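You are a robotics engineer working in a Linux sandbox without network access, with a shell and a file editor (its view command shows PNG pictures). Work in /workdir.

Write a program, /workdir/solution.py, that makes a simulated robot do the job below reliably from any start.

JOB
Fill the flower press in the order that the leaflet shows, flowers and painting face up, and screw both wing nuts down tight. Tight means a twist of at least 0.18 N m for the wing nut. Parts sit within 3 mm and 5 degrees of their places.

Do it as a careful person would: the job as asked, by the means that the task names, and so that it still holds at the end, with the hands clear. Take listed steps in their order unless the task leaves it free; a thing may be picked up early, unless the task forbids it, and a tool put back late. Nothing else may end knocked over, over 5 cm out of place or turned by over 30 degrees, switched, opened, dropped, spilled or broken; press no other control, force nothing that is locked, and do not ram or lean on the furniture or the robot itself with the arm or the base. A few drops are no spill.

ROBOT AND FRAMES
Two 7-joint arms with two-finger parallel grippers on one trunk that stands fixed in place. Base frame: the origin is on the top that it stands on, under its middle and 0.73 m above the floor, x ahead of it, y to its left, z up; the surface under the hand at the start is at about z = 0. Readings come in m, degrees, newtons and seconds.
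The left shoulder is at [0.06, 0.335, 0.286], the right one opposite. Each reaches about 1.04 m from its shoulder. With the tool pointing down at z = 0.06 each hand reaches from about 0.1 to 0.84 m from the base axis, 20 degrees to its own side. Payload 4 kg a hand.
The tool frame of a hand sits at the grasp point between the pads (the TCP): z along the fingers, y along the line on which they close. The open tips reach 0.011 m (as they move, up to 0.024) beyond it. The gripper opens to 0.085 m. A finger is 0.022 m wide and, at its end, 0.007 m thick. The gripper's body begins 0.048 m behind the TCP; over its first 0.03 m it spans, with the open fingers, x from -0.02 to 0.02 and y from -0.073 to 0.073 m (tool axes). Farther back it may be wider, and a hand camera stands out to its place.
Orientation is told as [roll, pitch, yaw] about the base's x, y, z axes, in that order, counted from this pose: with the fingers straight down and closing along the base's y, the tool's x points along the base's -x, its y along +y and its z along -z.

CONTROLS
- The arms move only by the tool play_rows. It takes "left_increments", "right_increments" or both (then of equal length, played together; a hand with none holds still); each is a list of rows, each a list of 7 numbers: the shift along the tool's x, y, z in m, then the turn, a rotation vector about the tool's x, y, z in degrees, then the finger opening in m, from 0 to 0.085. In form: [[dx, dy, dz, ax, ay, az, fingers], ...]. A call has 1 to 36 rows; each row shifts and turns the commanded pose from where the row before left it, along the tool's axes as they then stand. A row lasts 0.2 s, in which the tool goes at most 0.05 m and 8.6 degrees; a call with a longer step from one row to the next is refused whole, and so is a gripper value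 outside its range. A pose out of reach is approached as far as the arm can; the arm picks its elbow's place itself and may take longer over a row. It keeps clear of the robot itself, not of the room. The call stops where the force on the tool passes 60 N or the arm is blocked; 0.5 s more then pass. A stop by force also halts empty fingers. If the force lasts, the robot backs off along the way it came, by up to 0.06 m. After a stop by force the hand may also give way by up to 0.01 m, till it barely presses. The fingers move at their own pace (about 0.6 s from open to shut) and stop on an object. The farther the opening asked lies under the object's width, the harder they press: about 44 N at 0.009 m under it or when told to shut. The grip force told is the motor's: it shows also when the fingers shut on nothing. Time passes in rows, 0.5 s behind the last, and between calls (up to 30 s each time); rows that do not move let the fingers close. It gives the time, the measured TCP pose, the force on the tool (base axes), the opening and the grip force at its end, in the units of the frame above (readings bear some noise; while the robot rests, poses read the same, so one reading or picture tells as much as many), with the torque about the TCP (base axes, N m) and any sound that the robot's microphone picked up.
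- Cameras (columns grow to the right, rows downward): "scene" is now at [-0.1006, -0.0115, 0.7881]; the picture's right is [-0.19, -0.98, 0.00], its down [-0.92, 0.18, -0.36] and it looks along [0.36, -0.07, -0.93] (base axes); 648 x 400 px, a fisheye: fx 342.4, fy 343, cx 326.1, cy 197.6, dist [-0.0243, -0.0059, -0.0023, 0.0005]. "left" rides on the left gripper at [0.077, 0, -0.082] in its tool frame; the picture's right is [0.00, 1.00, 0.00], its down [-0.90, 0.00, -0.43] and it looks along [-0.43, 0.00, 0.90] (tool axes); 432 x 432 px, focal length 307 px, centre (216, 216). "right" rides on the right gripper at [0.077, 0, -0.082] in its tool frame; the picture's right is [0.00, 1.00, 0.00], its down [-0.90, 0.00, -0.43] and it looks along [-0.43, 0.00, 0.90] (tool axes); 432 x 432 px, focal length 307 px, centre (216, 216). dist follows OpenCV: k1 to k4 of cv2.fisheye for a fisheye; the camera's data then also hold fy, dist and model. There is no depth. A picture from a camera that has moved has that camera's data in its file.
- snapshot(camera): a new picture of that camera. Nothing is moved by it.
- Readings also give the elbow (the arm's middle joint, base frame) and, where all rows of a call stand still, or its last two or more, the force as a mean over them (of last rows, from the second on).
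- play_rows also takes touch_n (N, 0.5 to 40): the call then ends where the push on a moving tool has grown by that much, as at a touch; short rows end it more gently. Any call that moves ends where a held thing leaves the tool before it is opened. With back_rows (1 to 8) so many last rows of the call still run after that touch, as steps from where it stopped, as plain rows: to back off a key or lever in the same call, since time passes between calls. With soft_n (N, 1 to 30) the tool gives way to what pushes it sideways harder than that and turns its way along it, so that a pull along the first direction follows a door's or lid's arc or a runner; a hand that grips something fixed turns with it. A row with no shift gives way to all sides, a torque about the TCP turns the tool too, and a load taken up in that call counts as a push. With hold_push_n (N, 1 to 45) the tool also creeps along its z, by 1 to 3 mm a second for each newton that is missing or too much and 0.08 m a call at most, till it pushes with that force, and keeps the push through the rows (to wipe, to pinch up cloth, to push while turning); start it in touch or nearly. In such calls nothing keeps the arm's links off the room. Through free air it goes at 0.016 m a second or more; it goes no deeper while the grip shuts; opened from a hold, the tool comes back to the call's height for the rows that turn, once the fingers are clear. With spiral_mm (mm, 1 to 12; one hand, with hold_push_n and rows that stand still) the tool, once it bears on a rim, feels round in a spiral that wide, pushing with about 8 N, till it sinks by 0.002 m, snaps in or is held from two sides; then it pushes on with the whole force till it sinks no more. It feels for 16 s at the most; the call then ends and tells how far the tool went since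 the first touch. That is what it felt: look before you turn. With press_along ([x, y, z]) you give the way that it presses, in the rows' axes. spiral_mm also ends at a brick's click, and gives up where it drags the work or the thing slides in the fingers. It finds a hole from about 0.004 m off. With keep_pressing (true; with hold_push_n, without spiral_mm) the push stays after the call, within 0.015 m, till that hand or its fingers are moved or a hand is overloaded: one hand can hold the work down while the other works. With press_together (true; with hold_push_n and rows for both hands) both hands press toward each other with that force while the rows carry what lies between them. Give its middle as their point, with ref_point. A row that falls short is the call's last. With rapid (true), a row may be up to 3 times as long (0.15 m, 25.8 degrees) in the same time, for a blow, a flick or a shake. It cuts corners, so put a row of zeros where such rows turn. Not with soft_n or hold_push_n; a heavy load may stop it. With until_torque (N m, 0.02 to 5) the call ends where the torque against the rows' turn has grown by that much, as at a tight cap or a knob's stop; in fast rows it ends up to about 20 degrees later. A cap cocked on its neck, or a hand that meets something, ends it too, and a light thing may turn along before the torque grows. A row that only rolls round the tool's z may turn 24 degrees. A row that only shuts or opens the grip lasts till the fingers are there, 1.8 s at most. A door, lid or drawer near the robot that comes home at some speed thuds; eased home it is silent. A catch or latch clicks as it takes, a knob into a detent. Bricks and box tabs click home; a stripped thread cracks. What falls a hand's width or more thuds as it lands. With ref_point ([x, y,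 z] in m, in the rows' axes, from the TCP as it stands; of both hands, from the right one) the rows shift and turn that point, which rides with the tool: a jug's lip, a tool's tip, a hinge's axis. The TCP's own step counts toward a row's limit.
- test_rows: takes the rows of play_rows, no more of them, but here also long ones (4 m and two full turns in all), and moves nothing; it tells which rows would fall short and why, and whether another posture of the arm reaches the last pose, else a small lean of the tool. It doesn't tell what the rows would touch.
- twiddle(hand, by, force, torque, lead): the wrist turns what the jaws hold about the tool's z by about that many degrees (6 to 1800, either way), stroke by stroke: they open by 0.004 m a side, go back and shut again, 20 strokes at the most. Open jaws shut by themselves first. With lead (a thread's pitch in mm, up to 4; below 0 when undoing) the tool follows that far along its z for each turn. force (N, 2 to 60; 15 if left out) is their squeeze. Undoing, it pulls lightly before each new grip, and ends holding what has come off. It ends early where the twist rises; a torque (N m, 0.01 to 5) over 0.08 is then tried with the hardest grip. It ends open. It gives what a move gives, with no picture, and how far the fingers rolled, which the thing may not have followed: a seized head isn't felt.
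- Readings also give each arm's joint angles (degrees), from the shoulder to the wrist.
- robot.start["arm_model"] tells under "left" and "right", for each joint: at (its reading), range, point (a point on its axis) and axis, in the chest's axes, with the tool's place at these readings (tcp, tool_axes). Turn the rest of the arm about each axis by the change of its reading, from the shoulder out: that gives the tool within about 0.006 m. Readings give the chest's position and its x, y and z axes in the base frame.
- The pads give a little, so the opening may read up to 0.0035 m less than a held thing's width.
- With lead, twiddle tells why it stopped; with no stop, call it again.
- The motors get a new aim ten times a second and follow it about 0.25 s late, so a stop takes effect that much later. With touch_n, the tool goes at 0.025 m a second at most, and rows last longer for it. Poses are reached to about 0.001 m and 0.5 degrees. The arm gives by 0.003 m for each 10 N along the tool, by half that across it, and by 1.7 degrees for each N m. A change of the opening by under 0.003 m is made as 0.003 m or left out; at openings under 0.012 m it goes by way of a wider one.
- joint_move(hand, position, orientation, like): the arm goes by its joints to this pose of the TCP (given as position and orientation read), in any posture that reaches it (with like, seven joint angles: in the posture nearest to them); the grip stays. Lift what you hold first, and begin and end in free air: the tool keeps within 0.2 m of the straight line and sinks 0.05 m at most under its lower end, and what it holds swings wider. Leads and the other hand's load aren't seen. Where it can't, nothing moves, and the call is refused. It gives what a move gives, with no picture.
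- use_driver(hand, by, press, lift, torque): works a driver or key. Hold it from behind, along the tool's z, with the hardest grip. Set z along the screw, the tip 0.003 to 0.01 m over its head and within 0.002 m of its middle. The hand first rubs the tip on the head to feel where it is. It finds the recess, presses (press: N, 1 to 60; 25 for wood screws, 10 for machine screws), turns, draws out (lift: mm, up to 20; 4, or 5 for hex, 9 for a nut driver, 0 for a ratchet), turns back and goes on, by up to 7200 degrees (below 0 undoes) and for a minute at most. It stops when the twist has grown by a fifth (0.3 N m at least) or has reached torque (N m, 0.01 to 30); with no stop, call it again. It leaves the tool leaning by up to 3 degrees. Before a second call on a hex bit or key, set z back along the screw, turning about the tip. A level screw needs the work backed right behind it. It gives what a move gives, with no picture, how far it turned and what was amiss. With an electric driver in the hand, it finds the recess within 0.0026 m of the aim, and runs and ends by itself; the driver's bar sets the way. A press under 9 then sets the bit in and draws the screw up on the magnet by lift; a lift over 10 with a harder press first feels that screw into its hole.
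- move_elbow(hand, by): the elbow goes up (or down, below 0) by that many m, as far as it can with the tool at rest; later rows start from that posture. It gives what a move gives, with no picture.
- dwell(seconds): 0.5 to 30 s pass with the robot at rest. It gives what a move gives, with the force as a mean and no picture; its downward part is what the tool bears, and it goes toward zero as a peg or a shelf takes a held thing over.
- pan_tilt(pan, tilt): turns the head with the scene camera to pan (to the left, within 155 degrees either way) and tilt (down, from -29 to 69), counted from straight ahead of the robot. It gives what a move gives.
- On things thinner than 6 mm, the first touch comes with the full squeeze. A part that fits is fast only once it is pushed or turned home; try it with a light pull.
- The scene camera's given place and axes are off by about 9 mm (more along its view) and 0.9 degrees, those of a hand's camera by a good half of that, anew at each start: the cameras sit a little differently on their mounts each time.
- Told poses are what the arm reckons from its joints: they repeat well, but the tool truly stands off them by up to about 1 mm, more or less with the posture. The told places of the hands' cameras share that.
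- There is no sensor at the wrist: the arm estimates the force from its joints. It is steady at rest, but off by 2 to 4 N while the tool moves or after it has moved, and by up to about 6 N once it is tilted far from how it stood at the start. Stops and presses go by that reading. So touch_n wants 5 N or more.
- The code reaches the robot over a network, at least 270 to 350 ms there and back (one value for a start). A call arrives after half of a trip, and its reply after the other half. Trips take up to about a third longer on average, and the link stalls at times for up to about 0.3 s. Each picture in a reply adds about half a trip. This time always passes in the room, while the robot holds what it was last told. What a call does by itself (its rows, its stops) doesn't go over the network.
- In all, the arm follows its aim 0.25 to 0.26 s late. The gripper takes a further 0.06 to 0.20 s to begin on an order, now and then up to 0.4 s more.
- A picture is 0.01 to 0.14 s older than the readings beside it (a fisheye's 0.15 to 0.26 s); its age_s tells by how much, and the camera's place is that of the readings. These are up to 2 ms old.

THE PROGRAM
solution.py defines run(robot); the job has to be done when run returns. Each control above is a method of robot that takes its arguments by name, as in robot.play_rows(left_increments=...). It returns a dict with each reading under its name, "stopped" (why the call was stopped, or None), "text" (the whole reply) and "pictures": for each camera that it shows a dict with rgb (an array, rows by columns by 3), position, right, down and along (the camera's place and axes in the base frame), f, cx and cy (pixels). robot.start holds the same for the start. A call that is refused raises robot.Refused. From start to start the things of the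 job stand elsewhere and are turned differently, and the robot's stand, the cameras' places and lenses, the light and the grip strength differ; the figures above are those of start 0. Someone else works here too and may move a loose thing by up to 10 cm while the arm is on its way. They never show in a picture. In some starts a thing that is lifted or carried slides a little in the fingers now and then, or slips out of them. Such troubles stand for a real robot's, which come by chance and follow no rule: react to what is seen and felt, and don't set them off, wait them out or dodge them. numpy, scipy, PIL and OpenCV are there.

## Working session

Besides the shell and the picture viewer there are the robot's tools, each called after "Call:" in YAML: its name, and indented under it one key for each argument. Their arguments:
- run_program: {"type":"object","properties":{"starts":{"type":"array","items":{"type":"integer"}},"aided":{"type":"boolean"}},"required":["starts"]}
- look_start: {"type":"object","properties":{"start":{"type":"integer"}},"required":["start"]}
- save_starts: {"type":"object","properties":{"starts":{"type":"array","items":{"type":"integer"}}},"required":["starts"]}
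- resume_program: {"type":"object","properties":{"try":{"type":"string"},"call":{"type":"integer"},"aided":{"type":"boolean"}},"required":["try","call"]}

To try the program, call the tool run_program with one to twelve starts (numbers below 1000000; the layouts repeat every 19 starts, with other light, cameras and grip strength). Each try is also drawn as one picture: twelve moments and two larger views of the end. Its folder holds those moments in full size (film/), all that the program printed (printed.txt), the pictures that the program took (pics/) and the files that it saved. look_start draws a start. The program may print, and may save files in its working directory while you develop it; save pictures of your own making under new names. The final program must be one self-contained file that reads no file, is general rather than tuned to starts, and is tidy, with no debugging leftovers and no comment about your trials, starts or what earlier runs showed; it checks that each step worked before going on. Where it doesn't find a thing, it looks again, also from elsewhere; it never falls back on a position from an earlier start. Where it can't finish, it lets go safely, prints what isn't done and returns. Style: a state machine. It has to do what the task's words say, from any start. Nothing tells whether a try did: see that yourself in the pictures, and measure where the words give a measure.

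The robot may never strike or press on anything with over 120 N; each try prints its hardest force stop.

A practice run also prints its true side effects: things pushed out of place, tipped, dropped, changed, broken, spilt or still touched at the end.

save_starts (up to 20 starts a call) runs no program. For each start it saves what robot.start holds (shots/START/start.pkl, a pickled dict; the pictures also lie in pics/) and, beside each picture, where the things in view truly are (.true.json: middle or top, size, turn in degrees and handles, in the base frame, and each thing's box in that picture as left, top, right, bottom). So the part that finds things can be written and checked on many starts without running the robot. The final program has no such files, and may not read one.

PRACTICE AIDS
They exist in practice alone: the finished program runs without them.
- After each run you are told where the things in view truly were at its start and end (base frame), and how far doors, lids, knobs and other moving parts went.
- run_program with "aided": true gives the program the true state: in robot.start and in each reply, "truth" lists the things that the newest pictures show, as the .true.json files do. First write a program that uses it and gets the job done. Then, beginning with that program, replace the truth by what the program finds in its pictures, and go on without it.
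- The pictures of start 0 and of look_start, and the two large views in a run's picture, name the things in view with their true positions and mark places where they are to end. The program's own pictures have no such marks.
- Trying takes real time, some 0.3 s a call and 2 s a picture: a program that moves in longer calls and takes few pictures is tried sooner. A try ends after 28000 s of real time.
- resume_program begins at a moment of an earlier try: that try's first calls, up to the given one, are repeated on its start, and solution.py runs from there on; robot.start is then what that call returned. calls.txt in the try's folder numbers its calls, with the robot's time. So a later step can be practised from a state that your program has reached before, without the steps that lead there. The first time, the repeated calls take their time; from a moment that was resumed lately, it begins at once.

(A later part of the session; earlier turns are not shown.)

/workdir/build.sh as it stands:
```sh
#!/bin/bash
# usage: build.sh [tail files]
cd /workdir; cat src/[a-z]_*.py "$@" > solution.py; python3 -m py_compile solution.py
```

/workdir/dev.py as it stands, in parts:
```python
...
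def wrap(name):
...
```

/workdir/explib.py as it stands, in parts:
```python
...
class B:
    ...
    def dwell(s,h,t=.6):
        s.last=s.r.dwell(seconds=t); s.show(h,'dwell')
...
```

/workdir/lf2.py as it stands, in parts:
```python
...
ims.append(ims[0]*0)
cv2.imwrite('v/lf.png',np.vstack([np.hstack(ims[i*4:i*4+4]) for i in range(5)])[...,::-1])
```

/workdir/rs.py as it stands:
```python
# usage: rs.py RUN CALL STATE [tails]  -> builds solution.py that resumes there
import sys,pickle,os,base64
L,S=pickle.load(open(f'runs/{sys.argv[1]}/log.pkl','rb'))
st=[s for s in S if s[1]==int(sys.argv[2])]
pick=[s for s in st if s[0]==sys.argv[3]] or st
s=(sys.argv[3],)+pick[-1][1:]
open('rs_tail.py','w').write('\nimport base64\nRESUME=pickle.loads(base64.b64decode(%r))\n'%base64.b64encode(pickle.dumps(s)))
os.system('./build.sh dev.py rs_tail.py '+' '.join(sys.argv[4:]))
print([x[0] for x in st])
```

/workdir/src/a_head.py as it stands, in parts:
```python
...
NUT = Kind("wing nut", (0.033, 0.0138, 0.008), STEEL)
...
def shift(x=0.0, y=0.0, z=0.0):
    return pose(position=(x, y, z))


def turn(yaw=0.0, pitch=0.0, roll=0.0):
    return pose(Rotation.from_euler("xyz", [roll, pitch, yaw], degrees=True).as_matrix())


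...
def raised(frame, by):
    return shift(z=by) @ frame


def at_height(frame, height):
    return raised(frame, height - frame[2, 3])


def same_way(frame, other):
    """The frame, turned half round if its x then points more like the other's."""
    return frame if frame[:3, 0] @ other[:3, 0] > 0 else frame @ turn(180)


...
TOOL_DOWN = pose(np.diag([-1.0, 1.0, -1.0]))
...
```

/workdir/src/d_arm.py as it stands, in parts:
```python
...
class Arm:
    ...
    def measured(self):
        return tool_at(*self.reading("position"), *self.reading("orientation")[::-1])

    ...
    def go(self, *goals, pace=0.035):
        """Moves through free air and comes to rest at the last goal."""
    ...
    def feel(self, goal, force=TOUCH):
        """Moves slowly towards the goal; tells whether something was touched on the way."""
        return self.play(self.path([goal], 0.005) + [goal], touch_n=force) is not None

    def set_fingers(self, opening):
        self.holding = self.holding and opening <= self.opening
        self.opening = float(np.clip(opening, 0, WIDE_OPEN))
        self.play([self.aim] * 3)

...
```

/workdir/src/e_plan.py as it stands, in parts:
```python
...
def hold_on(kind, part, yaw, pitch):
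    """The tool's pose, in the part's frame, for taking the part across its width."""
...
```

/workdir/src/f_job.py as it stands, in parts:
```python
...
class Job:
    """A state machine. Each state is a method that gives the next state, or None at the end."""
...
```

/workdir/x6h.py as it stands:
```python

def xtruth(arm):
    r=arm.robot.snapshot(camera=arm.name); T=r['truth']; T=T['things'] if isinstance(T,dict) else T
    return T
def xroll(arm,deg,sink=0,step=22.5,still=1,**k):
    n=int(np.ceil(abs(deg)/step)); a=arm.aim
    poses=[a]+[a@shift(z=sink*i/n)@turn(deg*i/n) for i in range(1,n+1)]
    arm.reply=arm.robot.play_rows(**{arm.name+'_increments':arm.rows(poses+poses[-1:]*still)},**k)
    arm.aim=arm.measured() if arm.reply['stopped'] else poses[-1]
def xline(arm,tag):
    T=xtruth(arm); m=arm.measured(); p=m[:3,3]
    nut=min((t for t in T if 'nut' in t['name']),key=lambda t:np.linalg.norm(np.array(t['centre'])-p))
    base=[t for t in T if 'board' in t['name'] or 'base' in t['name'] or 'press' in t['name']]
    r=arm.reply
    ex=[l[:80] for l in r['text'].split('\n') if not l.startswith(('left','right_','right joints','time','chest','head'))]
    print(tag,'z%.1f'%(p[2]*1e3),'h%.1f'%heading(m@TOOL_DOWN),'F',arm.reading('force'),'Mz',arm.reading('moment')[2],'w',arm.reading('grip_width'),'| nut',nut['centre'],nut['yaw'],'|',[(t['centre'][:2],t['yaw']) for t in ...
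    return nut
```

Call:
resume_program:
  try: "019_start8"
  call: 582
  aided: true

```text
start 8: the program ran to its end; ended at 958 s after 41 calls; force stops 0; side effects: none; picture: runs/021_start8/film.png
truly, at the start (base frame, m): flower press base middle [0.279, -0.013, 0.034], turned 10.0 degrees; daisy blotter middle [0.27, 0.2, 0.018], turned 5.0 degrees; corrugated pad middle [0.32, -0.254, 0.018], turned -3.0 degrees; fern blotter middle [0.256, 0.359, 0.018], turned 5.0 degrees; corrugated pad middle [0.316, -0.334, 0.018], turned -3.0 degrees; pansy blotter middle [0.277, 0.12, 0.018], turned 5.0 degrees; corrugated pad middle [0.311, -0.414, 0.018], turned -3.0 degrees; poppy blotter middle [0.263, 0.28, 0.018], turned 5.0 degrees; corrugated pad middle [0.306, -0.494, 0.018], turned -3.0 degrees; painted top board middle [0.435, -0.064, 0.006], turned 97.0 degrees; steel washer middle [0.435, 0.166, 0.022], turned 109.0 degrees; steel washer middle [0.481, -0.262, 0.022], turned 72.0 degrees; wing nut middle [0.416, 0.223, 0.03], turned 109.0 degrees; wing nut middle [0.463, -0.319, 0.03], turned 72.0 degrees; peg block middle [0.426, 0.194, 0.013], turned -71.0 degrees; peg block middle [0.472, -0.291, 0.013], turned -108.0 degrees
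truly, at the end (base frame, m): flower press base middle [0.349, 0.051, 0.034], turned -112.0 degrees; daisy blotter middle [0.348, 0.052, 0.018], turned -112.0 degrees; corrugated pad middle [0.348, 0.052, 0.035], turned 68.0 degrees; pansy blotter middle [0.348, 0.051, 0.031], turned -112.0 degrees; corrugated pad middle [0.349, 0.052, 0.028], turned 68.0 degrees; corrugated pad middle [0.349, 0.051, 0.021], turned 68.0 degrees; painted top board middle [0.348, 0.052, 0.049], turned -112.0 degrees; steel washer middle [0.326, -0.006, 0.056], turned -52.0 degrees; wing nut middle [0.326, -0.006, 0.066], turned -41.0 degrees; peg block middle [0.426, 0.194, 0.013], turned -71.0 degrees; leaflet middle [0.596, 0.022, 0.133], turned -88.0 degrees; drying rest middle [0.272, 0.273, 0.008], turned -85.0 degrees; peg block middle [0.472, -0.291, 0.013], turned -108.0 degrees; teal painting smock middle [0.499, 0.783, 0.024], its own corners (two of the hem, then the upper outer ends) [[0.512, 0.879, 0.005], [0.587, 0.697, 0.003], [0.523, 0.74, 0.008], [0.444, 0.778, 0.003]], the middle of its top edge [0.564, 0.807, 0.001], 20% lying open; drying rest middle [0.313, -0.374, 0.008], turned -93.0 degrees
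 F [-0.9, 3.9, 2.4] Mz 0.06 w 0.0425 | nut [0.327, -0.006, 0.066] 168.0 | [([0.265, -0.011], 4.0)] [0.056, 0.056]
shut z85.2 h-34.0 F [0.5, 2.9, 0.7] Mz 0.08 w 0.0129 | nut [0.327, -0.006, 0.066] 168.0 | [([0.265, -0.011], 4.0)] [0.056, 0.056]
push z85.1 h-34.0 F [-2.3, -1.4, 21.4] Mz 0.07 w 0.0129 | nut [0.327, -0.006, 0.066] 168.0 | [([0.265, -0.011], 4.0)] [0.056, 0.056]
 r15 z84.5 h-48.7 F [-2.0, -2.2, 20.3] Mz 0.2 w 0.0126 | nut [0.327, -0.006, 0.066] 153.0 | [([0.265, -0.011], 4.0)] [0.056, 0.056]
 r30 z84.0 h-63.7 F [-3.2, -3.3, 19.4] Mz 0.12 w 0.0126 | nut [0.327, -0.006, 0.066] 139.0 | [([0.265, -0.011], 4.0)] [0.056, 0.056]
 r45 z83.8 h-78.7 F [-2.9, -2.4, 19.2] Mz 0.16 w 0.0129 | nut [0.327, -0.006, 0.066] 124.0 | [([0.265, -0.011], 4.0)] [0.056, 0.056]
 r60 z83.7 h-93.6 F [-3.1, -1.0, 19.3] Mz 0.24 w 0.0129 | nut [0.327, -0.006, 0.066] 110.0 | [([0.265, -0.01], 4.0)] [0.056, 0.056]
 r75 z83.6 h-108.4 F [-1.9, -0.3, 18.5] Mz 0.38 w 0.0129 | nut [0.327, -0.006, 0.066] 95.0 | [([0.265, -0.01], 4.0)] [0.056, 0.056]
 r90 z83.4 h-123.2 F [0.3, 2.3, 16.1] Mz 0.29 w 0.0129 | nut [0.327, -0.004, 0.066] 81.0 | [([0.266, 0.007], -10.0)] [0.056, 0.056]
 r105 z83.3 h-138.5 F [0.5, 3.0, 13.4] Mz 0.39 w 0.0129 | nut [0.329, -0.004, 0.066] 65.0 | [([0.272, 0.02], -22.0)] [0.056, 0.056]
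 r120 z83.2 h-153.4 F [2.2, 3.4, 11.7] Mz 0.34 w 0.0129 | nut [0.329, -0.004, 0.066] 51.0 | [([0.274, 0.024], -27.0)] [0.056, 0.056]
 r135 z83.1 h-168.4 F [2.4, 1.4, 15.0] Mz 0.38 w 0.0129 | nut [0.329, -0.004, 0.066] 36.0 | [([0.282, 0.036], -41.0)] [0.056, 0.056]
 r150 z83.0 h176.7 F [1.0, 0.6, 14.6] Mz 0.33 w 0.0129 | nut [0.329, -0.004, 0.066] 21.0 | [([0.292, 0.046], -54.0)] [0.056, 0.056]
 r165 z82.9 h161.7 F [1.1, 0.7, 15.0] Mz 0.33 w 0.0129 | nut [0.329, -0.004, 0.066] 6.0 | [([0.305, 0.053], -67.0)] [0.056, 0.056]
 r180 z82.6 h146.7 F [2.5, -0.2, 15.2] Mz 0.43 w 0.0133 | nut [0.33, -0.005, 0.066] -9.0 | [([0.32, 0.056], -81.0)] [0.056, 0.056]
 r195 z82.6 h131.7 F [1.1, 0.4, 14.5] Mz 0.32 w 0.0133 | nut [0.329, -0.005, 0.066] -24.0 | [([0.335, 0.056], -95.0)] [0.056, 0.056]
 r210 z82.5 h116.6 F [1.4, -0.6, 13.2] Mz 0.25 w 0.0129 | nut [0.329, -0.006, 0.066] -39.0 | [([0.35, 0.053], -110.0)] [0.056, 0.056]
unpush z84.4 h116.4 F [0.0, 2.7, 0.9] Mz 0.11 w 0.0126 | nut [0.326, -0.006, 0.067] -40.0 | [([0.348, 0.051], -111.0)] [0.057, 0.056]
let go z84.7 h115.9 F [-0.4, 2.9, -0.3] Mz 0.15 w 0.0422 | nut [0.326, -0.006, 0.066] -41.0 | [([0.349, 0.051], -112.0)] [0.056, 0.056]
```

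```bash
cd /workdir && cat > x7.py <<'E'

def rr(arm,deg,step,still,tag,pre=0,**k):
    n=int(np.ceil(abs(deg)/step))
    arm.reply=arm.robot.play_rows(right_increments=[[0]*7]*pre+[[0,0,0,0,0,deg/max(n,1),0]]*n+[[0]*7]*still,**k); xline(arm,tag+' t%.1f'%arm.reply['time'])
def start_nut(self):
    arm=self.grip.arm
    arm.opening=.042; arm.holding=False
    n=xline(arm,'open')
    nut=shift(n['centre'][0],n['centre'][1],n['centre'][2]-.001) @ turn(n['yaw']-22)
    nut=same_way(nut,arm.aim@TOOL_DOWN)
    hold=hold_on(NUT,nut,0,0)
    arm.go(raised(nut@hold,.0015)); arm.set_fingers(0); xline(arm,'shut')
    rr(arm,0,1,4,'push',hold_push_n=26)
    rr(arm,180,12,1,'stroke',hold_push_n=26,until_torque=.25)
    for k in range(4): rr(arm,7,8,2,'s',hold_push_n=26)
    for k in range(6): rr(arm,10,10,2,'S',hold_push_n=42)
    rr(arm,0,1,4,'unpush',hold_push_n=2)
    arm.aim=arm.measured(); arm.set_fingers(.042); xline(arm,'let go')
    return None
Job.start_nut=start_nut; wrap('start_nut')
E
python3 rs.py 015_start8 369 start_nut x6h.py x7.py
```

```text
['start_nut']
```

Call:
resume_program:
  try: "019_start8"
  call: 582
  aided: true

```text
start 8: the program ran to its end; ended at 954 s after 35 calls; force stops 0; side effects: none; picture: runs/022_start8/film.png
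truly, at the start (base frame, m): flower press base middle [0.279, -0.013, 0.034], turned 10.0 degrees; daisy blotter middle [0.27, 0.2, 0.018], turned 5.0 degrees; corrugated pad middle [0.32, -0.254, 0.018], turned -3.0 degrees; fern blotter middle [0.256, 0.359, 0.018], turned 5.0 degrees; corrugated pad middle [0.316, -0.334, 0.018], turned -3.0 degrees; pansy blotter middle [0.277, 0.12, 0.018], turned 5.0 degrees; corrugated pad middle [0.311, -0.414, 0.018], turned -3.0 degrees; poppy blotter middle [0.263, 0.28, 0.018], turned 5.0 degrees; corrugated pad middle [0.306, -0.494, 0.018], turned -3.0 degrees; painted top board middle [0.435, -0.064, 0.006], turned 97.0 degrees; steel washer middle [0.435, 0.166, 0.022], turned 109.0 degrees; steel washer middle [0.481, -0.262, 0.022], turned 72.0 degrees; wing nut middle [0.416, 0.223, 0.03], turned 109.0 degrees; wing nut middle [0.463, -0.319, 0.03], turned 72.0 degrees; peg block middle [0.426, 0.194, 0.013], turned -71.0 degrees; peg block middle [0.472, -0.291, 0.013], turned -108.0 degrees
truly, at the end (base frame, m): flower press base middle [0.265, -0.012, 0.034], turned 6.0 degrees; daisy blotter middle [0.266, -0.012, 0.018], turned 5.0 degrees; fern blotter middle [0.265, -0.012, 0.024], turned 5.0 degrees; corrugated pad middle [0.265, -0.012, 0.035], turned -175.0 degrees; pansy blotter middle [0.266, -0.012, 0.031], turned 5.0 degrees; corrugated pad middle [0.265, -0.011, 0.028], turned -175.0 degrees; corrugated pad middle [0.265, -0.011, 0.021], turned -175.0 degrees; painted top board middle [0.266, -0.012, 0.049], turned 5.0 degrees; steel washer middle [0.327, -0.005, 0.056], turned 55.0 degrees; steel washer middle [0.204, -0.017, 0.056], turned -121.0 degrees; wing nut middle [0.327, -0.006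, 0.065], turned -37.0 degrees; peg block middle [0.426, 0.194, 0.013], turned -71.0 degrees; leaflet middle [0.596, 0.022, 0.133], turned -88.0 degrees; drying rest middle [0.267, 0.24, 0.008], turned -85.0 degrees; peg block middle [0.472, -0.291, 0.013], turned -108.0 degrees; teal painting smock middle [0.499, 0.783, 0.024], its own corners (two of the hem, then the upper outer ends) [[0.512, 0.879, 0.005], [0.587, 0.697, 0.003], [0.523, 0.74, 0.008], [0.444, 0.778, 0.003]], the middle of its top edge [0.564, 0.807, 0.001], 20% lying open
open z83.0 h-14.1 F [-0.9, 3.9, 2.4] Mz 0.06 w 0.0425 | nut [0.327, -0.006, 0.066] 168.0 | [([0.265, -0.011], 4.0)] [0.056, 0.056]
shut z85.1 h-34.1 F [-0.2, 2.2, 1.8] Mz 0.17 w 0.0129 | nut [0.327, -0.006, 0.066] 168.0 | [([0.265, -0.011], 4.0)] [0.056, 0.056]
push t922.0 z81.5 h-33.9 F [-1.4, -2.1, 19.4] Mz 0.09 w 0.0126 | nut [0.327, -0.006, 0.066] 168.0 | [([0.265, -0.011], 4.0)] [0.056, 0.056]
stroke t929.1 z81.1 h-151.7 F [-0.4, 2.9, 1.8] Mz 0.12 w 0.0126 | nut [0.327, -0.006, 0.065] 51.0 | [([0.265, -0.014], 8.0)] [0.055, 0.056] stopped in row 11 (right hand): the torque grew by the amount asked; the command
s t931.0 z81.0 h-158.7 F [-2.6, -2.9, 24.6] Mz 0.11 w 0.0126 | nut [0.327, -0.005, 0.065] 44.0 | [([0.265, -0.014], 8.0)] [0.055, 0.056]
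s t933.0 z81.0 h-165.5 F [-4.4, -2.9, 26.5] Mz 0.17 w 0.0126 | nut [0.327, -0.005, 0.065] 37.0 | [([0.266, -0.013], 7.0)] [0.055, 0.056]
s t934.9 z81.0 h-172.6 F [-3.3, -2.4, 25.7] Mz 0.15 w 0.0126 | nut [0.327, -0.005, 0.065] 30.0 | [([0.266, -0.013], 7.0)] [0.055, 0.056]
s t936.9 z80.9 h-179.3 F [-4.3, -2.7, 25.3] Mz 0.27 w 0.0126 | nut [0.327, -0.005, 0.065] 23.0 | [([0.266, -0.013], 7.0)] [0.055, 0.056]
S t938.9 z80.8 h170.6 F [-7.0, -4.3, 42.4] Mz 0.14 w 0.0126 | nut [0.327, -0.005, 0.065] 13.0 | [([0.266, -0.013], 7.0)] [0.055, 0.056]
S t940.8 z80.8 h160.4 F [-5.9, -4.2, 42.6] Mz 0.24 w 0.0126 | nut [0.327, -0.005, 0.065] 3.0 | [([0.266, -0.012], 7.0)] [0.055, 0.056]
S t942.8 z80.7 h150.6 F [-7.1, -4.0, 41.8] Mz 0.18 w 0.0126 | nut [0.328, -0.005, 0.065] -7.0 | [([0.266, -0.012], 7.0)] [0.055, 0.056]
S t944.8 z80.7 h140.8 F [-5.9, -4.3, 42.5] Mz 0.33 w 0.0126 | nut [0.328, -0.004, 0.065] -17.0 | [([0.266, -0.012], 7.0)] [0.055, 0.056]
S t946.8 z80.7 h130.5 F [-5.8, -4.0, 41.8] Mz 0.21 w 0.0126 | nut [0.328, -0.004, 0.065] -27.0 | [([0.266, -0.011], 6.0)] [0.055, 0.056]
S t948.8 z80.8 h121.0 F [-6.3, -6.7, 40.7] Mz 0.29 w 0.0126 | nut [0.328, -0.004, 0.065] -36.0 | [([0.266, -0.011], 6.0)] [0.055, 0.056]
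unpush t950.9 z80.8 h120.2 F [2.3, 2.6, 2.8] Mz 0.32 w 0.0126 | nut [0.327, -0.006, 0.065] -37.0 | [([0.265, -0.012], 6.0)] [0.055, 0.056]
let go z80.7 h120.3 F [0.3, 2.4, 2.2] Mz 0.1 w 0.0422 | nut [0.327, -0.006, 0.065] -37.0 | [([0.265, -0.012], 6.0)] [0.056, 0.056]
```

```bash
cd /workdir && python3 - <<'E'
s=open('x7.py').read()
s=s.replace("n['yaw']-22","n['yaw']").replace("arm.go(raised(nut@hold,.0015))","arm.go(at_height(nut@hold,.0925))").replace("hold_push_n=26","hold_push_n=32").replace("hold_push_n=42","hold_push_n=44").replace("range(6)","range(5)")
open('x7.py','w').write(s)
E
python3 rs.py 015_start8 369 start_nut x6h.py x7.py
```

```text
['start_nut']
```

Call:
resume_program:
  try: "019_start8"
  call: 582
  aided: true

```text
start 8: the program ran to its end; ended at 946 s after 33 calls; force stops 0; side effects: none; picture: runs/023_start8/film.png
truly, at the start (base frame, m): flower press base middle [0.279, -0.013, 0.034], turned 10.0 degrees; daisy blotter middle [0.27, 0.2, 0.018], turned 5.0 degrees; corrugated pad middle [0.32, -0.254, 0.018], turned -3.0 degrees; fern blotter middle [0.256, 0.359, 0.018], turned 5.0 degrees; corrugated pad middle [0.316, -0.334, 0.018], turned -3.0 degrees; pansy blotter middle [0.277, 0.12, 0.018], turned 5.0 degrees; corrugated pad middle [0.311, -0.414, 0.018], turned -3.0 degrees; poppy blotter middle [0.263, 0.28, 0.018], turned 5.0 degrees; corrugated pad middle [0.306, -0.494, 0.018], turned -3.0 degrees; painted top board middle [0.435, -0.064, 0.006], turned 97.0 degrees; steel washer middle [0.435, 0.166, 0.022], turned 109.0 degrees; steel washer middle [0.481, -0.262, 0.022], turned 72.0 degrees; wing nut middle [0.416, 0.223, 0.03], turned 109.0 degrees; wing nut middle [0.463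, -0.319, 0.03], turned 72.0 degrees; peg block middle [0.426, 0.194, 0.013], turned -71.0 degrees; peg block middle [0.472, -0.291, 0.013], turned -108.0 degrees
truly, at the end (base frame, m): flower press base middle [0.265, -0.006, 0.034], turned 0.0 degrees; corrugated pad middle [0.264, -0.007, 0.035], turned 180.0 degrees; pansy blotter middle [0.265, -0.007, 0.031], turned -1.0 degrees; corrugated pad middle [0.264, -0.006, 0.028], turned 179.0 degrees; corrugated pad middle [0.265, -0.006, 0.021], turned 179.0 degrees; painted top board middle [0.265, -0.007, 0.049], turned 0.0 degrees; steel washer middle [0.327, -0.007, 0.056], turned 59.0 degrees; steel washer middle [0.203, -0.006, 0.056], turned -127.0 degrees; wing nut middle [0.327, -0.006, 0.066], turned 75.0 degrees; peg block middle [0.426, 0.194, 0.013], turned -71.0 degrees; leaflet middle [0.596, 0.022, 0.133], turned -88.0 degrees; drying rest middle [0.267, 0.24, 0.008], turned -85.0 degrees; teal painting smock middle [0.499, 0.783, 0.024], its own corners (two of the hem, then the upper outer ends) [[0.512, 0.879, 0.005], [0.587, 0.697, 0.003], [0.523, 0.74, 0.008], [0.444, 0.778, 0.003]], the middle of its top edge [0.564, 0.807, 0.001], 20% lying open; peg block middle [0.472, -0.291, 0.013], turned -108.0 degrees; drying rest middle [0.313, -0.374, 0.008], turned -93.0 degrees
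open z83.0 h-14.1 F [-0.9, 3.9, 2.4] Mz 0.06 w 0.0425 | nut [0.327, -0.006, 0.066] 168.0 | [([0.265, -0.011], 4.0)] [0.056, 0.056]
shut z91.8 h-11.9 F [-0.5, 3.3, 0.7] Mz 0.06 w 0.0033 | nut [0.327, -0.006, 0.066] 168.0 | [([0.265, -0.011], 4.0)] [0.056, 0.056]
push t921.6 z90.8 h-11.8 F [-4.7, -5.0, 32.9] Mz -0.05 w 0.003 | nut [0.327, -0.006, 0.066] 168.0 | [([0.265, -0.011], 5.0)] [0.056, 0.056]
stroke t923.7 z90.7 h-31.6 F [-0.5, 3.4, 4.1] Mz 0.01 w 0.003 | nut [0.327, -0.005, 0.066] 148.0 | [([0.265, -0.011], 5.0)] [0.056, 0.056] stopped in row 3 (right hand): the torque grew by the amount asked; the commande
s t925.6 z90.5 h-38.4 F [-4.5, -3.0, 30.8] Mz 0.17 w 0.0033 | nut [0.327, -0.005, 0.066] 142.0 | [([0.265, -0.011], 5.0)] [0.056, 0.056]
s t927.6 z90.4 h-45.1 F [-5.4, -2.5, 33.5] Mz 0.19 w 0.0033 | nut [0.327, -0.005, 0.066] 135.0 | [([0.265, -0.01], 5.0)] [0.056, 0.056]
s t929.5 z90.3 h-52.1 F [-4.4, -2.4, 31.2] Mz 0.14 w 0.0033 | nut [0.327, -0.005, 0.066] 128.0 | [([0.265, -0.01], 5.0)] [0.056, 0.056]
s t931.5 z90.3 h-59.3 F [-5.9, -1.4, 30.4] Mz 0.3 w 0.0033 | nut [0.327, -0.005, 0.066] 121.0 | [([0.265, -0.01], 5.0)] [0.056, 0.056]
S t933.5 z90.1 h-69.1 F [-5.1, -3.1, 43.5] Mz 0.38 w 0.0033 | nut [0.327, -0.005, 0.066] 112.0 | [([0.265, -0.009], 4.0)] [0.056, 0.056]
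S t935.4 z89.9 h-79.0 F [-4.0, -4.4, 42.1] Mz 0.44 w 0.0037 | nut [0.327, -0.004, 0.066] 102.0 | [([0.265, -0.009], 4.0)] [0.056, 0.056]
S t937.5 z89.7 h-88.9 F [-5.2, -2.6, 43.2] Mz 0.37 w 0.0041 | nut [0.327, -0.004, 0.066] 94.0 | [([0.265, -0.008], 3.0)] [0.056, 0.056]
S t939.6 z88.9 h-99.0 F [-5.2, -3.5, 42.7] Mz 0.27 w 0.0052 | nut [0.327, -0.004, 0.066] 87.0 | [([0.266, -0.007], 3.0)] [0.056, 0.056]
S t941.5 z88.8 h-108.7 F [-6.0, -5.4, 45.2] Mz 0.42 w 0.0059 | nut [0.328, -0.004, 0.066] 79.0 | [([0.266, -0.007], 3.0)] [0.056, 0.056]
unpush t943.7 z89.4 h-109.4 F [2.3, 3.0, 1.1] Mz 0.21 w 0.0052 | nut [0.327, -0.007, 0.066] 75.0 | [([0.265, -0.006], 0.0)] [0.056, 0.056]
let go z89.3 h-109.4 F [1.1, 2.9, 2.5] Mz 0.06 w 0.0422 | nut [0.327, -0.006, 0.066] 75.0 | [([0.265, -0.006], 0.0)] [0.056, 0.056]
```

```bash
cd /workdir && python3 - <<'E'
s=open('x7.py').read()
a=s.index("    rr(arm,0,1,4,'push'"); b=s.index("    rr(arm,0,1,4,'unpush'")
s=s[:a]+"    rr(arm,0,1,4,'push',hold_push_n=40)\n    for k in range(14): rr(arm,15,15,2,'S',hold_push_n=40)\n"+s[b:]
open('x7.py','w').write(s)
s=open('x6h.py').read()
s=s.replace("'| nut',nut['centre'],nut['yaw'],'|',[(t['centre'][:2],t['yaw']) for t in base[:1]],[t['centre'][2] for t in T if 'washer' in t['name']]","'| nut',nut['centre'][2],nut['yaw'],'|',[t['yaw'] for t in base[:1]],[(t['centre'][2],t['yaw']) for t in T if 'washer' in t['name']][:1]")
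open('x6h.py','w').write(s)
E
python3 rs.py 015_start8 369 start_nut x6h.py x7.py
```

```text
['start_nut']
```

Call:
resume_program:
  try: "019_start8"
  call: 582
  aided: true

```text
start 8: the program ran to its end; ended at 956 s after 41 calls; force stops 0; side effects: none; picture: runs/024_start8/film.png
truly, at the start (base frame, m): flower press base middle [0.279, -0.013, 0.034], turned 10.0 degrees; daisy blotter middle [0.27, 0.2, 0.018], turned 5.0 degrees; corrugated pad middle [0.32, -0.254, 0.018], turned -3.0 degrees; fern blotter middle [0.256, 0.359, 0.018], turned 5.0 degrees; corrugated pad middle [0.316, -0.334, 0.018], turned -3.0 degrees; pansy blotter middle [0.277, 0.12, 0.018], turned 5.0 degrees; corrugated pad middle [0.311, -0.414, 0.018], turned -3.0 degrees; poppy blotter middle [0.263, 0.28, 0.018], turned 5.0 degrees; corrugated pad middle [0.306, -0.494, 0.018], turned -3.0 degrees; painted top board middle [0.435, -0.064, 0.006], turned 97.0 degrees; steel washer middle [0.435, 0.166, 0.022], turned 109.0 degrees; steel washer middle [0.481, -0.262, 0.022], turned 72.0 degrees; wing nut middle [0.416, 0.223, 0.03], turned 109.0 degrees; wing nut middle [0.463, -0.319, 0.03], turned 72.0 degrees; peg block middle [0.426, 0.194, 0.013], turned -71.0 degrees; peg block middle [0.472, -0.291, 0.013], turned -108.0 degrees
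truly, at the end (base frame, m): flower press base middle [0.287, 0.043, 0.034], turned -52.0 degrees; daisy blotter middle [0.286, 0.042, 0.018], turned -53.0 degrees; fern blotter middle [0.286, 0.043, 0.024], turned -53.0 degrees; corrugated pad middle [0.287, 0.043, 0.028], turned 127.0 degrees; corrugated pad middle [0.287, 0.043, 0.021], turned 127.0 degrees; painted top board middle [0.286, 0.042, 0.049], turned -52.0 degrees; steel washer middle [0.325, -0.006, 0.056], turned 7.0 degrees; steel washer middle [0.249, 0.092, 0.056], turned -178.0 degrees; wing nut middle [0.325, -0.006, 0.066], turned -36.0 degrees; peg block middle [0.426, 0.194, 0.013], turned -71.0 degrees; leaflet middle [0.596, 0.022, 0.133], turned -88.0 degrees; drying rest middle [0.287, 0.267, 0.008], turned -79.0 degrees; teal painting smock middle [0.499, 0.783, 0.024], its own corners (two of the hem, then the upper outer ends) [[0.512, 0.879, 0.005], [0.587, 0.697, 0.003], [0.523, 0.74, 0.008], [0.444, 0.778, 0.003]], the middle of its top edge [0.564, 0.807, 0.001], 20% lying open; peg block middle [0.472, -0.291, 0.013], turned -108.0 degrees; drying rest middle [0.313, -0.374, 0.008], turned -93.0 degrees
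open z83.0 h-14.1 F [-0.9, 3.9, 2.4] Mz 0.06 w 0.0425 | nut 0.066 168.0 | [4.0] [(0.056, 64.0)]
shut z91.8 h-11.9 F [-0.7, 3.3, 0.8] Mz 0.06 w 0.0033 | nut 0.066 168.0 | [4.0] [(0.056, 64.0)]
push t921.6 z90.6 h-11.8 F [-5.4, -5.9, 39.3] Mz 0.03 w 0.0033 | nut 0.066 168.0 | [5.0] [(0.056, 64.0)]
S t923.7 z90.4 h-26.5 F [-3.9, -5.1, 40.9] Mz 0.21 w 0.0033 | nut 0.066 154.0 | [5.0] [(0.056, 64.0)]
S t925.9 z90.2 h-41.7 F [-4.9, -6.0, 41.1] Mz 0.15 w 0.0033 | nut 0.066 139.0 | [4.0] [(0.056, 64.0)]
S t928.0 z90.1 h-56.4 F [-5.8, -5.0, 38.9] Mz 0.28 w 0.0037 | nut 0.066 124.0 | [4.0] [(0.056, 64.0)]
S t930.1 z90.1 h-71.3 F [-6.3, -5.8, 41.6] Mz 0.36 w 0.0037 | nut 0.066 110.0 | [4.0] [(0.056, 64.0)]
S t932.2 z90.0 h-86.3 F [-5.2, -2.3, 39.4] Mz 0.41 w 0.0041 | nut 0.066 96.0 | [4.0] [(0.056, 63.0)]
S t934.3 z89.0 h-101.3 F [-4.2, -2.7, 39.9] Mz 0.42 w 0.0056 | nut 0.066 86.0 | [3.0] [(0.056, 63.0)]
S t936.5 z88.9 h-115.8 F [-5.3, -2.6, 40.4] Mz 0.51 w 0.0059 | nut 0.066 72.0 | [2.0] [(0.056, 62.0)]
S t938.6 z89.0 h-131.0 F [-4.1, -2.5, 39.3] Mz 0.54 w 0.0059 | nut 0.066 57.0 | [0.0] [(0.056, 59.0)]
S t940.7 z88.9 h-145.7 F [-3.9, 1.0, 39.6] Mz 0.6 w 0.0063 | nut 0.066 43.0 | [-10.0] [(0.056, 49.0)]
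S t942.8 z88.8 h-160.6 F [-3.1, 0.2, 42.0] Mz 0.55 w 0.0063 | nut 0.066 29.0 | [-15.0] [(0.056, 44.0)]
S t944.9 z88.9 h-175.7 F [0.6, 1.4, 40.4] Mz 0.66 w 0.0063 | nut 0.066 13.0 | [-29.0] [(0.056, 30.0)]
S t947.0 z88.9 h169.4 F [0.6, 2.5, 40.6] Mz 0.7 w 0.0067 | nut 0.066 -1.0 | [-34.0] [(0.056, 25.0)]
S t949.2 z89.0 h154.6 F [4.0, 0.7, 38.3] Mz 0.83 w 0.007 | nut 0.066 -15.0 | [-42.0] [(0.056, 17.0)]
S t951.4 z89.0 h139.4 F [2.0, 1.2, 39.2] Mz 0.79 w 0.007 | nut 0.065 -30.0 | [-46.0] [(0.056, 14.0)]
unpush t953.5 z89.5 h138.5 F [-0.3, 2.8, 2.2] Mz 0.29 w 0.0052 | nut 0.066 -36.0 | [-52.0] [(0.056, 7.0)]
let go z89.5 h138.0 F [-0.1, 2.3, 0.8] Mz 0.18 w 0.0422 | nut 0.066 -36.0 | [-52.0] [(0.056, 7.0)]
```

```bash
cd /workdir && python3 - <<'E'
s=open('x7.py').read()
s=s[:s.index('def start_nut')]+'''
def start_nut(self):
    arm=self.grip.arm
    t=arm.feel(raised(arm.aim,-.010)); xline(arm,'feel %s'%t)
    arm.set_fingers(.042); n=xline(arm,'open'); print(n)
    arm.robot.dwell(seconds=3); print(xline(arm,'open'))
    for i in range(3):
        n=xline(arm,'back')
        nut=same_way(shift(n['centre'][0],n['centre'][1],n['centre'][2]-.001) @ turn(n['yaw']),arm.aim@TOOL_DOWN)
        arm.go(raised(nut,.026)@TOOL_DOWN); arm.set_fingers(0); xline(arm,'shut')
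        for k in range(4): rr(arm,45,23,2,'S',hold_push_n=10 if i==0 else 40,pre=2*(k==0))
        rr(arm,0,1,4,'unpush',hold_push_n=2)
        arm.aim=arm.measured(); arm.set_fingers(.042); print(xline(arm,'let go')['tilt'])
        xroll(arm,-180)
    return None
Job.start_nut=start_nut; wrap('start_nut')
'''
open('x7.py','w').write(s)
E
python3 rs.py 015_start8 369 start_nut x6h.py x7.py
```

```text
['start_nut']
```

Call:
resume_program:
  try: "015_start8"
  call: 369
  aided: true

```text
start 8: the program ran to its end; ended at 712 s after 60 calls; force stops 0; side effects: none; picture: runs/025_start8/film.png
truly, at the start (base frame, m): flower press base middle [0.279, -0.013, 0.034], turned 10.0 degrees; daisy blotter middle [0.27, 0.2, 0.018], turned 5.0 degrees; corrugated pad middle [0.32, -0.254, 0.018], turned -3.0 degrees; fern blotter middle [0.256, 0.359, 0.018], turned 5.0 degrees; corrugated pad middle [0.316, -0.334, 0.018], turned -3.0 degrees; pansy blotter middle [0.277, 0.12, 0.018], turned 5.0 degrees; corrugated pad middle [0.311, -0.414, 0.018], turned -3.0 degrees; poppy blotter middle [0.263, 0.28, 0.018], turned 5.0 degrees; corrugated pad middle [0.306, -0.494, 0.018], turned -3.0 degrees; painted top board middle [0.435, -0.064, 0.006], turned 97.0 degrees; steel washer middle [0.435, 0.166, 0.022], turned 109.0 degrees; steel washer middle [0.481, -0.262, 0.022], turned 72.0 degrees; wing nut middle [0.416, 0.223, 0.03], turned 109.0 degrees; wing nut middle [0.463, -0.319, 0.03], turned 72.0 degrees; peg block middle [0.426, 0.194, 0.013], turned -71.0 degrees; peg block middle [0.472, -0.291, 0.013], turned -108.0 degrees
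truly, at the end (base frame, m): flower press base middle [0.277, -0.014, 0.034], turned 10.0 degrees; corrugated pad middle [0.277, -0.014, 0.028], turned -170.0 degrees; corrugated pad middle [0.277, -0.014, 0.021], turned -170.0 degrees; painted top board middle [0.277, -0.015, 0.049], turned 10.0 degrees; steel washer middle [0.338, -0.003, 0.055], turned 69.0 degrees; steel washer middle [0.216, -0.025, 0.055], turned -117.0 degrees; wing nut middle [0.338, -0.003, 0.07], turned -20.0 degrees; peg block middle [0.426, 0.194, 0.013], turned -71.0 degrees; leaflet middle [0.596, 0.022, 0.133], turned -88.0 degrees; drying rest middle [0.267, 0.24, 0.008], turned -85.0 degrees; peg block middle [0.472, -0.291, 0.013], turned -108.0 degrees; teal painting smock middle [0.499, 0.783, 0.024], its own corners (two of the hem, then the upper outer ends) [[0.512, 0.879, 0.005], [0.587, 0.697, 0.003], [0.523, 0.74, 0.008], [0.444, 0.778, 0.003]], the middle of its top edge [0.564, 0.807, 0.001], 20% lying open; drying rest middle [0.313, -0.374, 0.008], turned -93.0 degrees
 'size': [0.033, 0.014, 0.018], 'yaw': 160.0, 'tilt': 0, 'foot_top_z': [0.063, 0.081]}
back z88.9 h-19.9 F [-0.1, 0.9, 1.5] Mz -0.01 w 0.0425 | nut 0.072 160.0 | [10.0] [(0.055, 71.0)]
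shut z97.0 h-20.1 F [1.6, 2.6, 1.3] Mz 0.06 w 0.003 | nut 0.072 160.0 | [10.0] [(0.055, 70.0)]
S t646.6 z96.8 h-64.9 F [1.2, 0.8, 10.1] Mz 0.09 w 0.003 | nut 0.072 115.0 | [10.0] [(0.055, 70.0)]
S t649.5 z96.7 h-110.0 F [-0.2, 0.5, 10.4] Mz 0.09 w 0.003 | nut 0.071 70.0 | [10.0] [(0.055, 70.0)]
S t652.4 z96.6 h-154.9 F [-0.9, 1.7, 8.6] Mz 0.08 w 0.003 | nut 0.071 25.0 | [10.0] [(0.055, 70.0)]
S t655.3 z96.1 h160.0 F [0.0, 1.1, 8.1] Mz 0.14 w 0.003 | nut 0.071 -20.0 | [10.0] [(0.055, 70.0)]
unpush t657.5 z96.1 h160.0 F [2.0, 2.5, 1.6] Mz 0.14 w 0.003 | nut 0.071 -20.0 | [10.0] [(0.055, 70.0)]
let go z95.2 h160.0 F [-0.6, 2.1, 0.4] Mz -0.01 w 0.0422 | nut 0.071 -20.0 | [10.0] [(0.055, 70.0)]
0
back z95.0 h-19.9 F [0.5, 3.4, 1.6] Mz 0.11 w 0.0422 | nut 0.071 -20.0 | [10.0] [(0.055, 70.0)]
shut z95.4 h-20.0 F [2.0, 1.9, 3.0] Mz 0.06 w 0.003 | nut 0.071 -20.0 | [10.0] [(0.055, 69.0)]
S t670.1 z94.2 h-64.8 F [-1.0, -5.3, 41.4] Mz 0.07 w 0.0033 | nut 0.071 -65.0 | [10.0] [(0.055, 69.0)]
S t673.1 z94.1 h-109.8 F [-0.3, -3.6, 39.1] Mz 0.0 w 0.0033 | nut 0.071 -110.0 | [10.0] [(0.055, 69.0)]
S t676.0 z93.8 h-155.0 F [-2.5, -5.1, 39.2] Mz 0.09 w 0.0033 | nut 0.071 -155.0 | [10.0] [(0.055, 69.0)]
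S t679.0 z93.7 h160.0 F [-2.1, -4.4, 40.6] Mz 0.09 w 0.0033 | nut 0.071 160.0 | [11.0] [(0.055, 69.0)]
unpush t681.1 z94.0 h160.0 F [-0.4, 3.1, 1.4] Mz 0.04 w 0.003 | nut 0.071 160.0 | [10.0] [(0.055, 69.0)]
let go z94.4 h160.0 F [-0.1, 3.9, 2.7] Mz 0.11 w 0.0422 | nut 0.071 160.0 | [10.0] [(0.055, 69.0)]
0
back z95.0 h-20.1 F [-0.4, 3.2, 1.1] Mz 0.19 w 0.0422 | nut 0.071 160.0 | [10.0] [(0.055, 69.0)]
shut z96.4 h-20.2 F [0.5, 2.2, 1.9] Mz 0.05 w 0.003 | nut 0.071 160.0 | [10.0] [(0.055, 69.0)]
S t694.4 z93.6 h-64.8 F [-3.8, -6.4, 41.0] Mz 0.09 w 0.0033 | nut 0.07 115.0 | [10.0] [(0.055, 69.0)]
S t697.3 z93.5 h-109.8 F [-2.1, -2.9, 38.8] Mz 0.18 w 0.0033 | nut 0.07 71.0 | [10.0] [(0.055, 69.0)]
S t700.2 z93.4 h-154.9 F [-2.7, -3.0, 39.6] Mz 0.08 w 0.0033 | nut 0.07 25.0 | [10.0] [(0.055, 69.0)]
S t703.1 z93.3 h160.0 F [-5.5, -4.8, 39.9] Mz 0.19 w 0.0033 | nut 0.07 -20.0 | [10.0] [(0.055, 69.0)]
unpush t705.2 z93.5 h159.9 F [0.6, 3.5, 3.0] Mz 0.12 w 0.003 | nut 0.07 -20.0 | [10.0] [(0.055, 69.0)]
let go z93.4 h159.9 F [0.9, 4.4, 1.3] Mz 0.15 w 0.0422 | nut 0.07 -20.0 | [10.0] [(0.055, 69.0)]
0
```

```bash
cd /workdir && head -8 runs/025_start8/printed.txt | cut -c1-220
```

```text
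feel True z89.0 h-19.9 F [0.2, 1.2, 2.1] Mz -0.02 w 0.0137 | nut 0.072 160.0 | [10.0] [(0.055, 71.0)] stopped in row 3 (right hand): the force on the tool changed by as much as was a
open z88.9 h-19.9 F [-0.1, 0.9, 1.5] Mz -0.01 w 0.0425 | nut 0.072 160.0 | [10.0] [(0.055, 71.0)]
{'name': 'wing nut', 'centre': [0.341, -0.001, 0.072], 'size': [0.033, 0.014, 0.018], 'yaw': 160.0, 'tilt': 0, 'foot_top_z': [0.063, 0.081]}
open z88.9 h-19.9 F [-0.1, 0.9, 1.5] Mz -0.01 w 0.0425 | nut 0.072 160.0 | [10.0] [(0.055, 71.0)]
{'name': 'wing nut', 'centre': [0.341, -0.001, 0.072], 'size': [0.033, 0.014, 0.018], 'yaw': 160.0, 'tilt': 0, 'foot_top_z': [0.063, 0.081]}
back z88.9 h-19.9 F [-0.1, 0.9, 1.5] Mz -0.01 w 0.0425 | nut 0.072 160.0 | [10.0] [(0.055, 71.0)]
shut z97.0 h-20.1 F [1.6, 2.6, 1.3] Mz 0.06 w 0.003 | nut 0.072 160.0 | [10.0] [(0.055, 70.0)]
S t646.6 z96.8 h-64.9 F [1.2, 0.8, 10.1] Mz 0.09 w 0.003 | nut 0.072 115.0 | [10.0] [(0.055, 70.0)]
```

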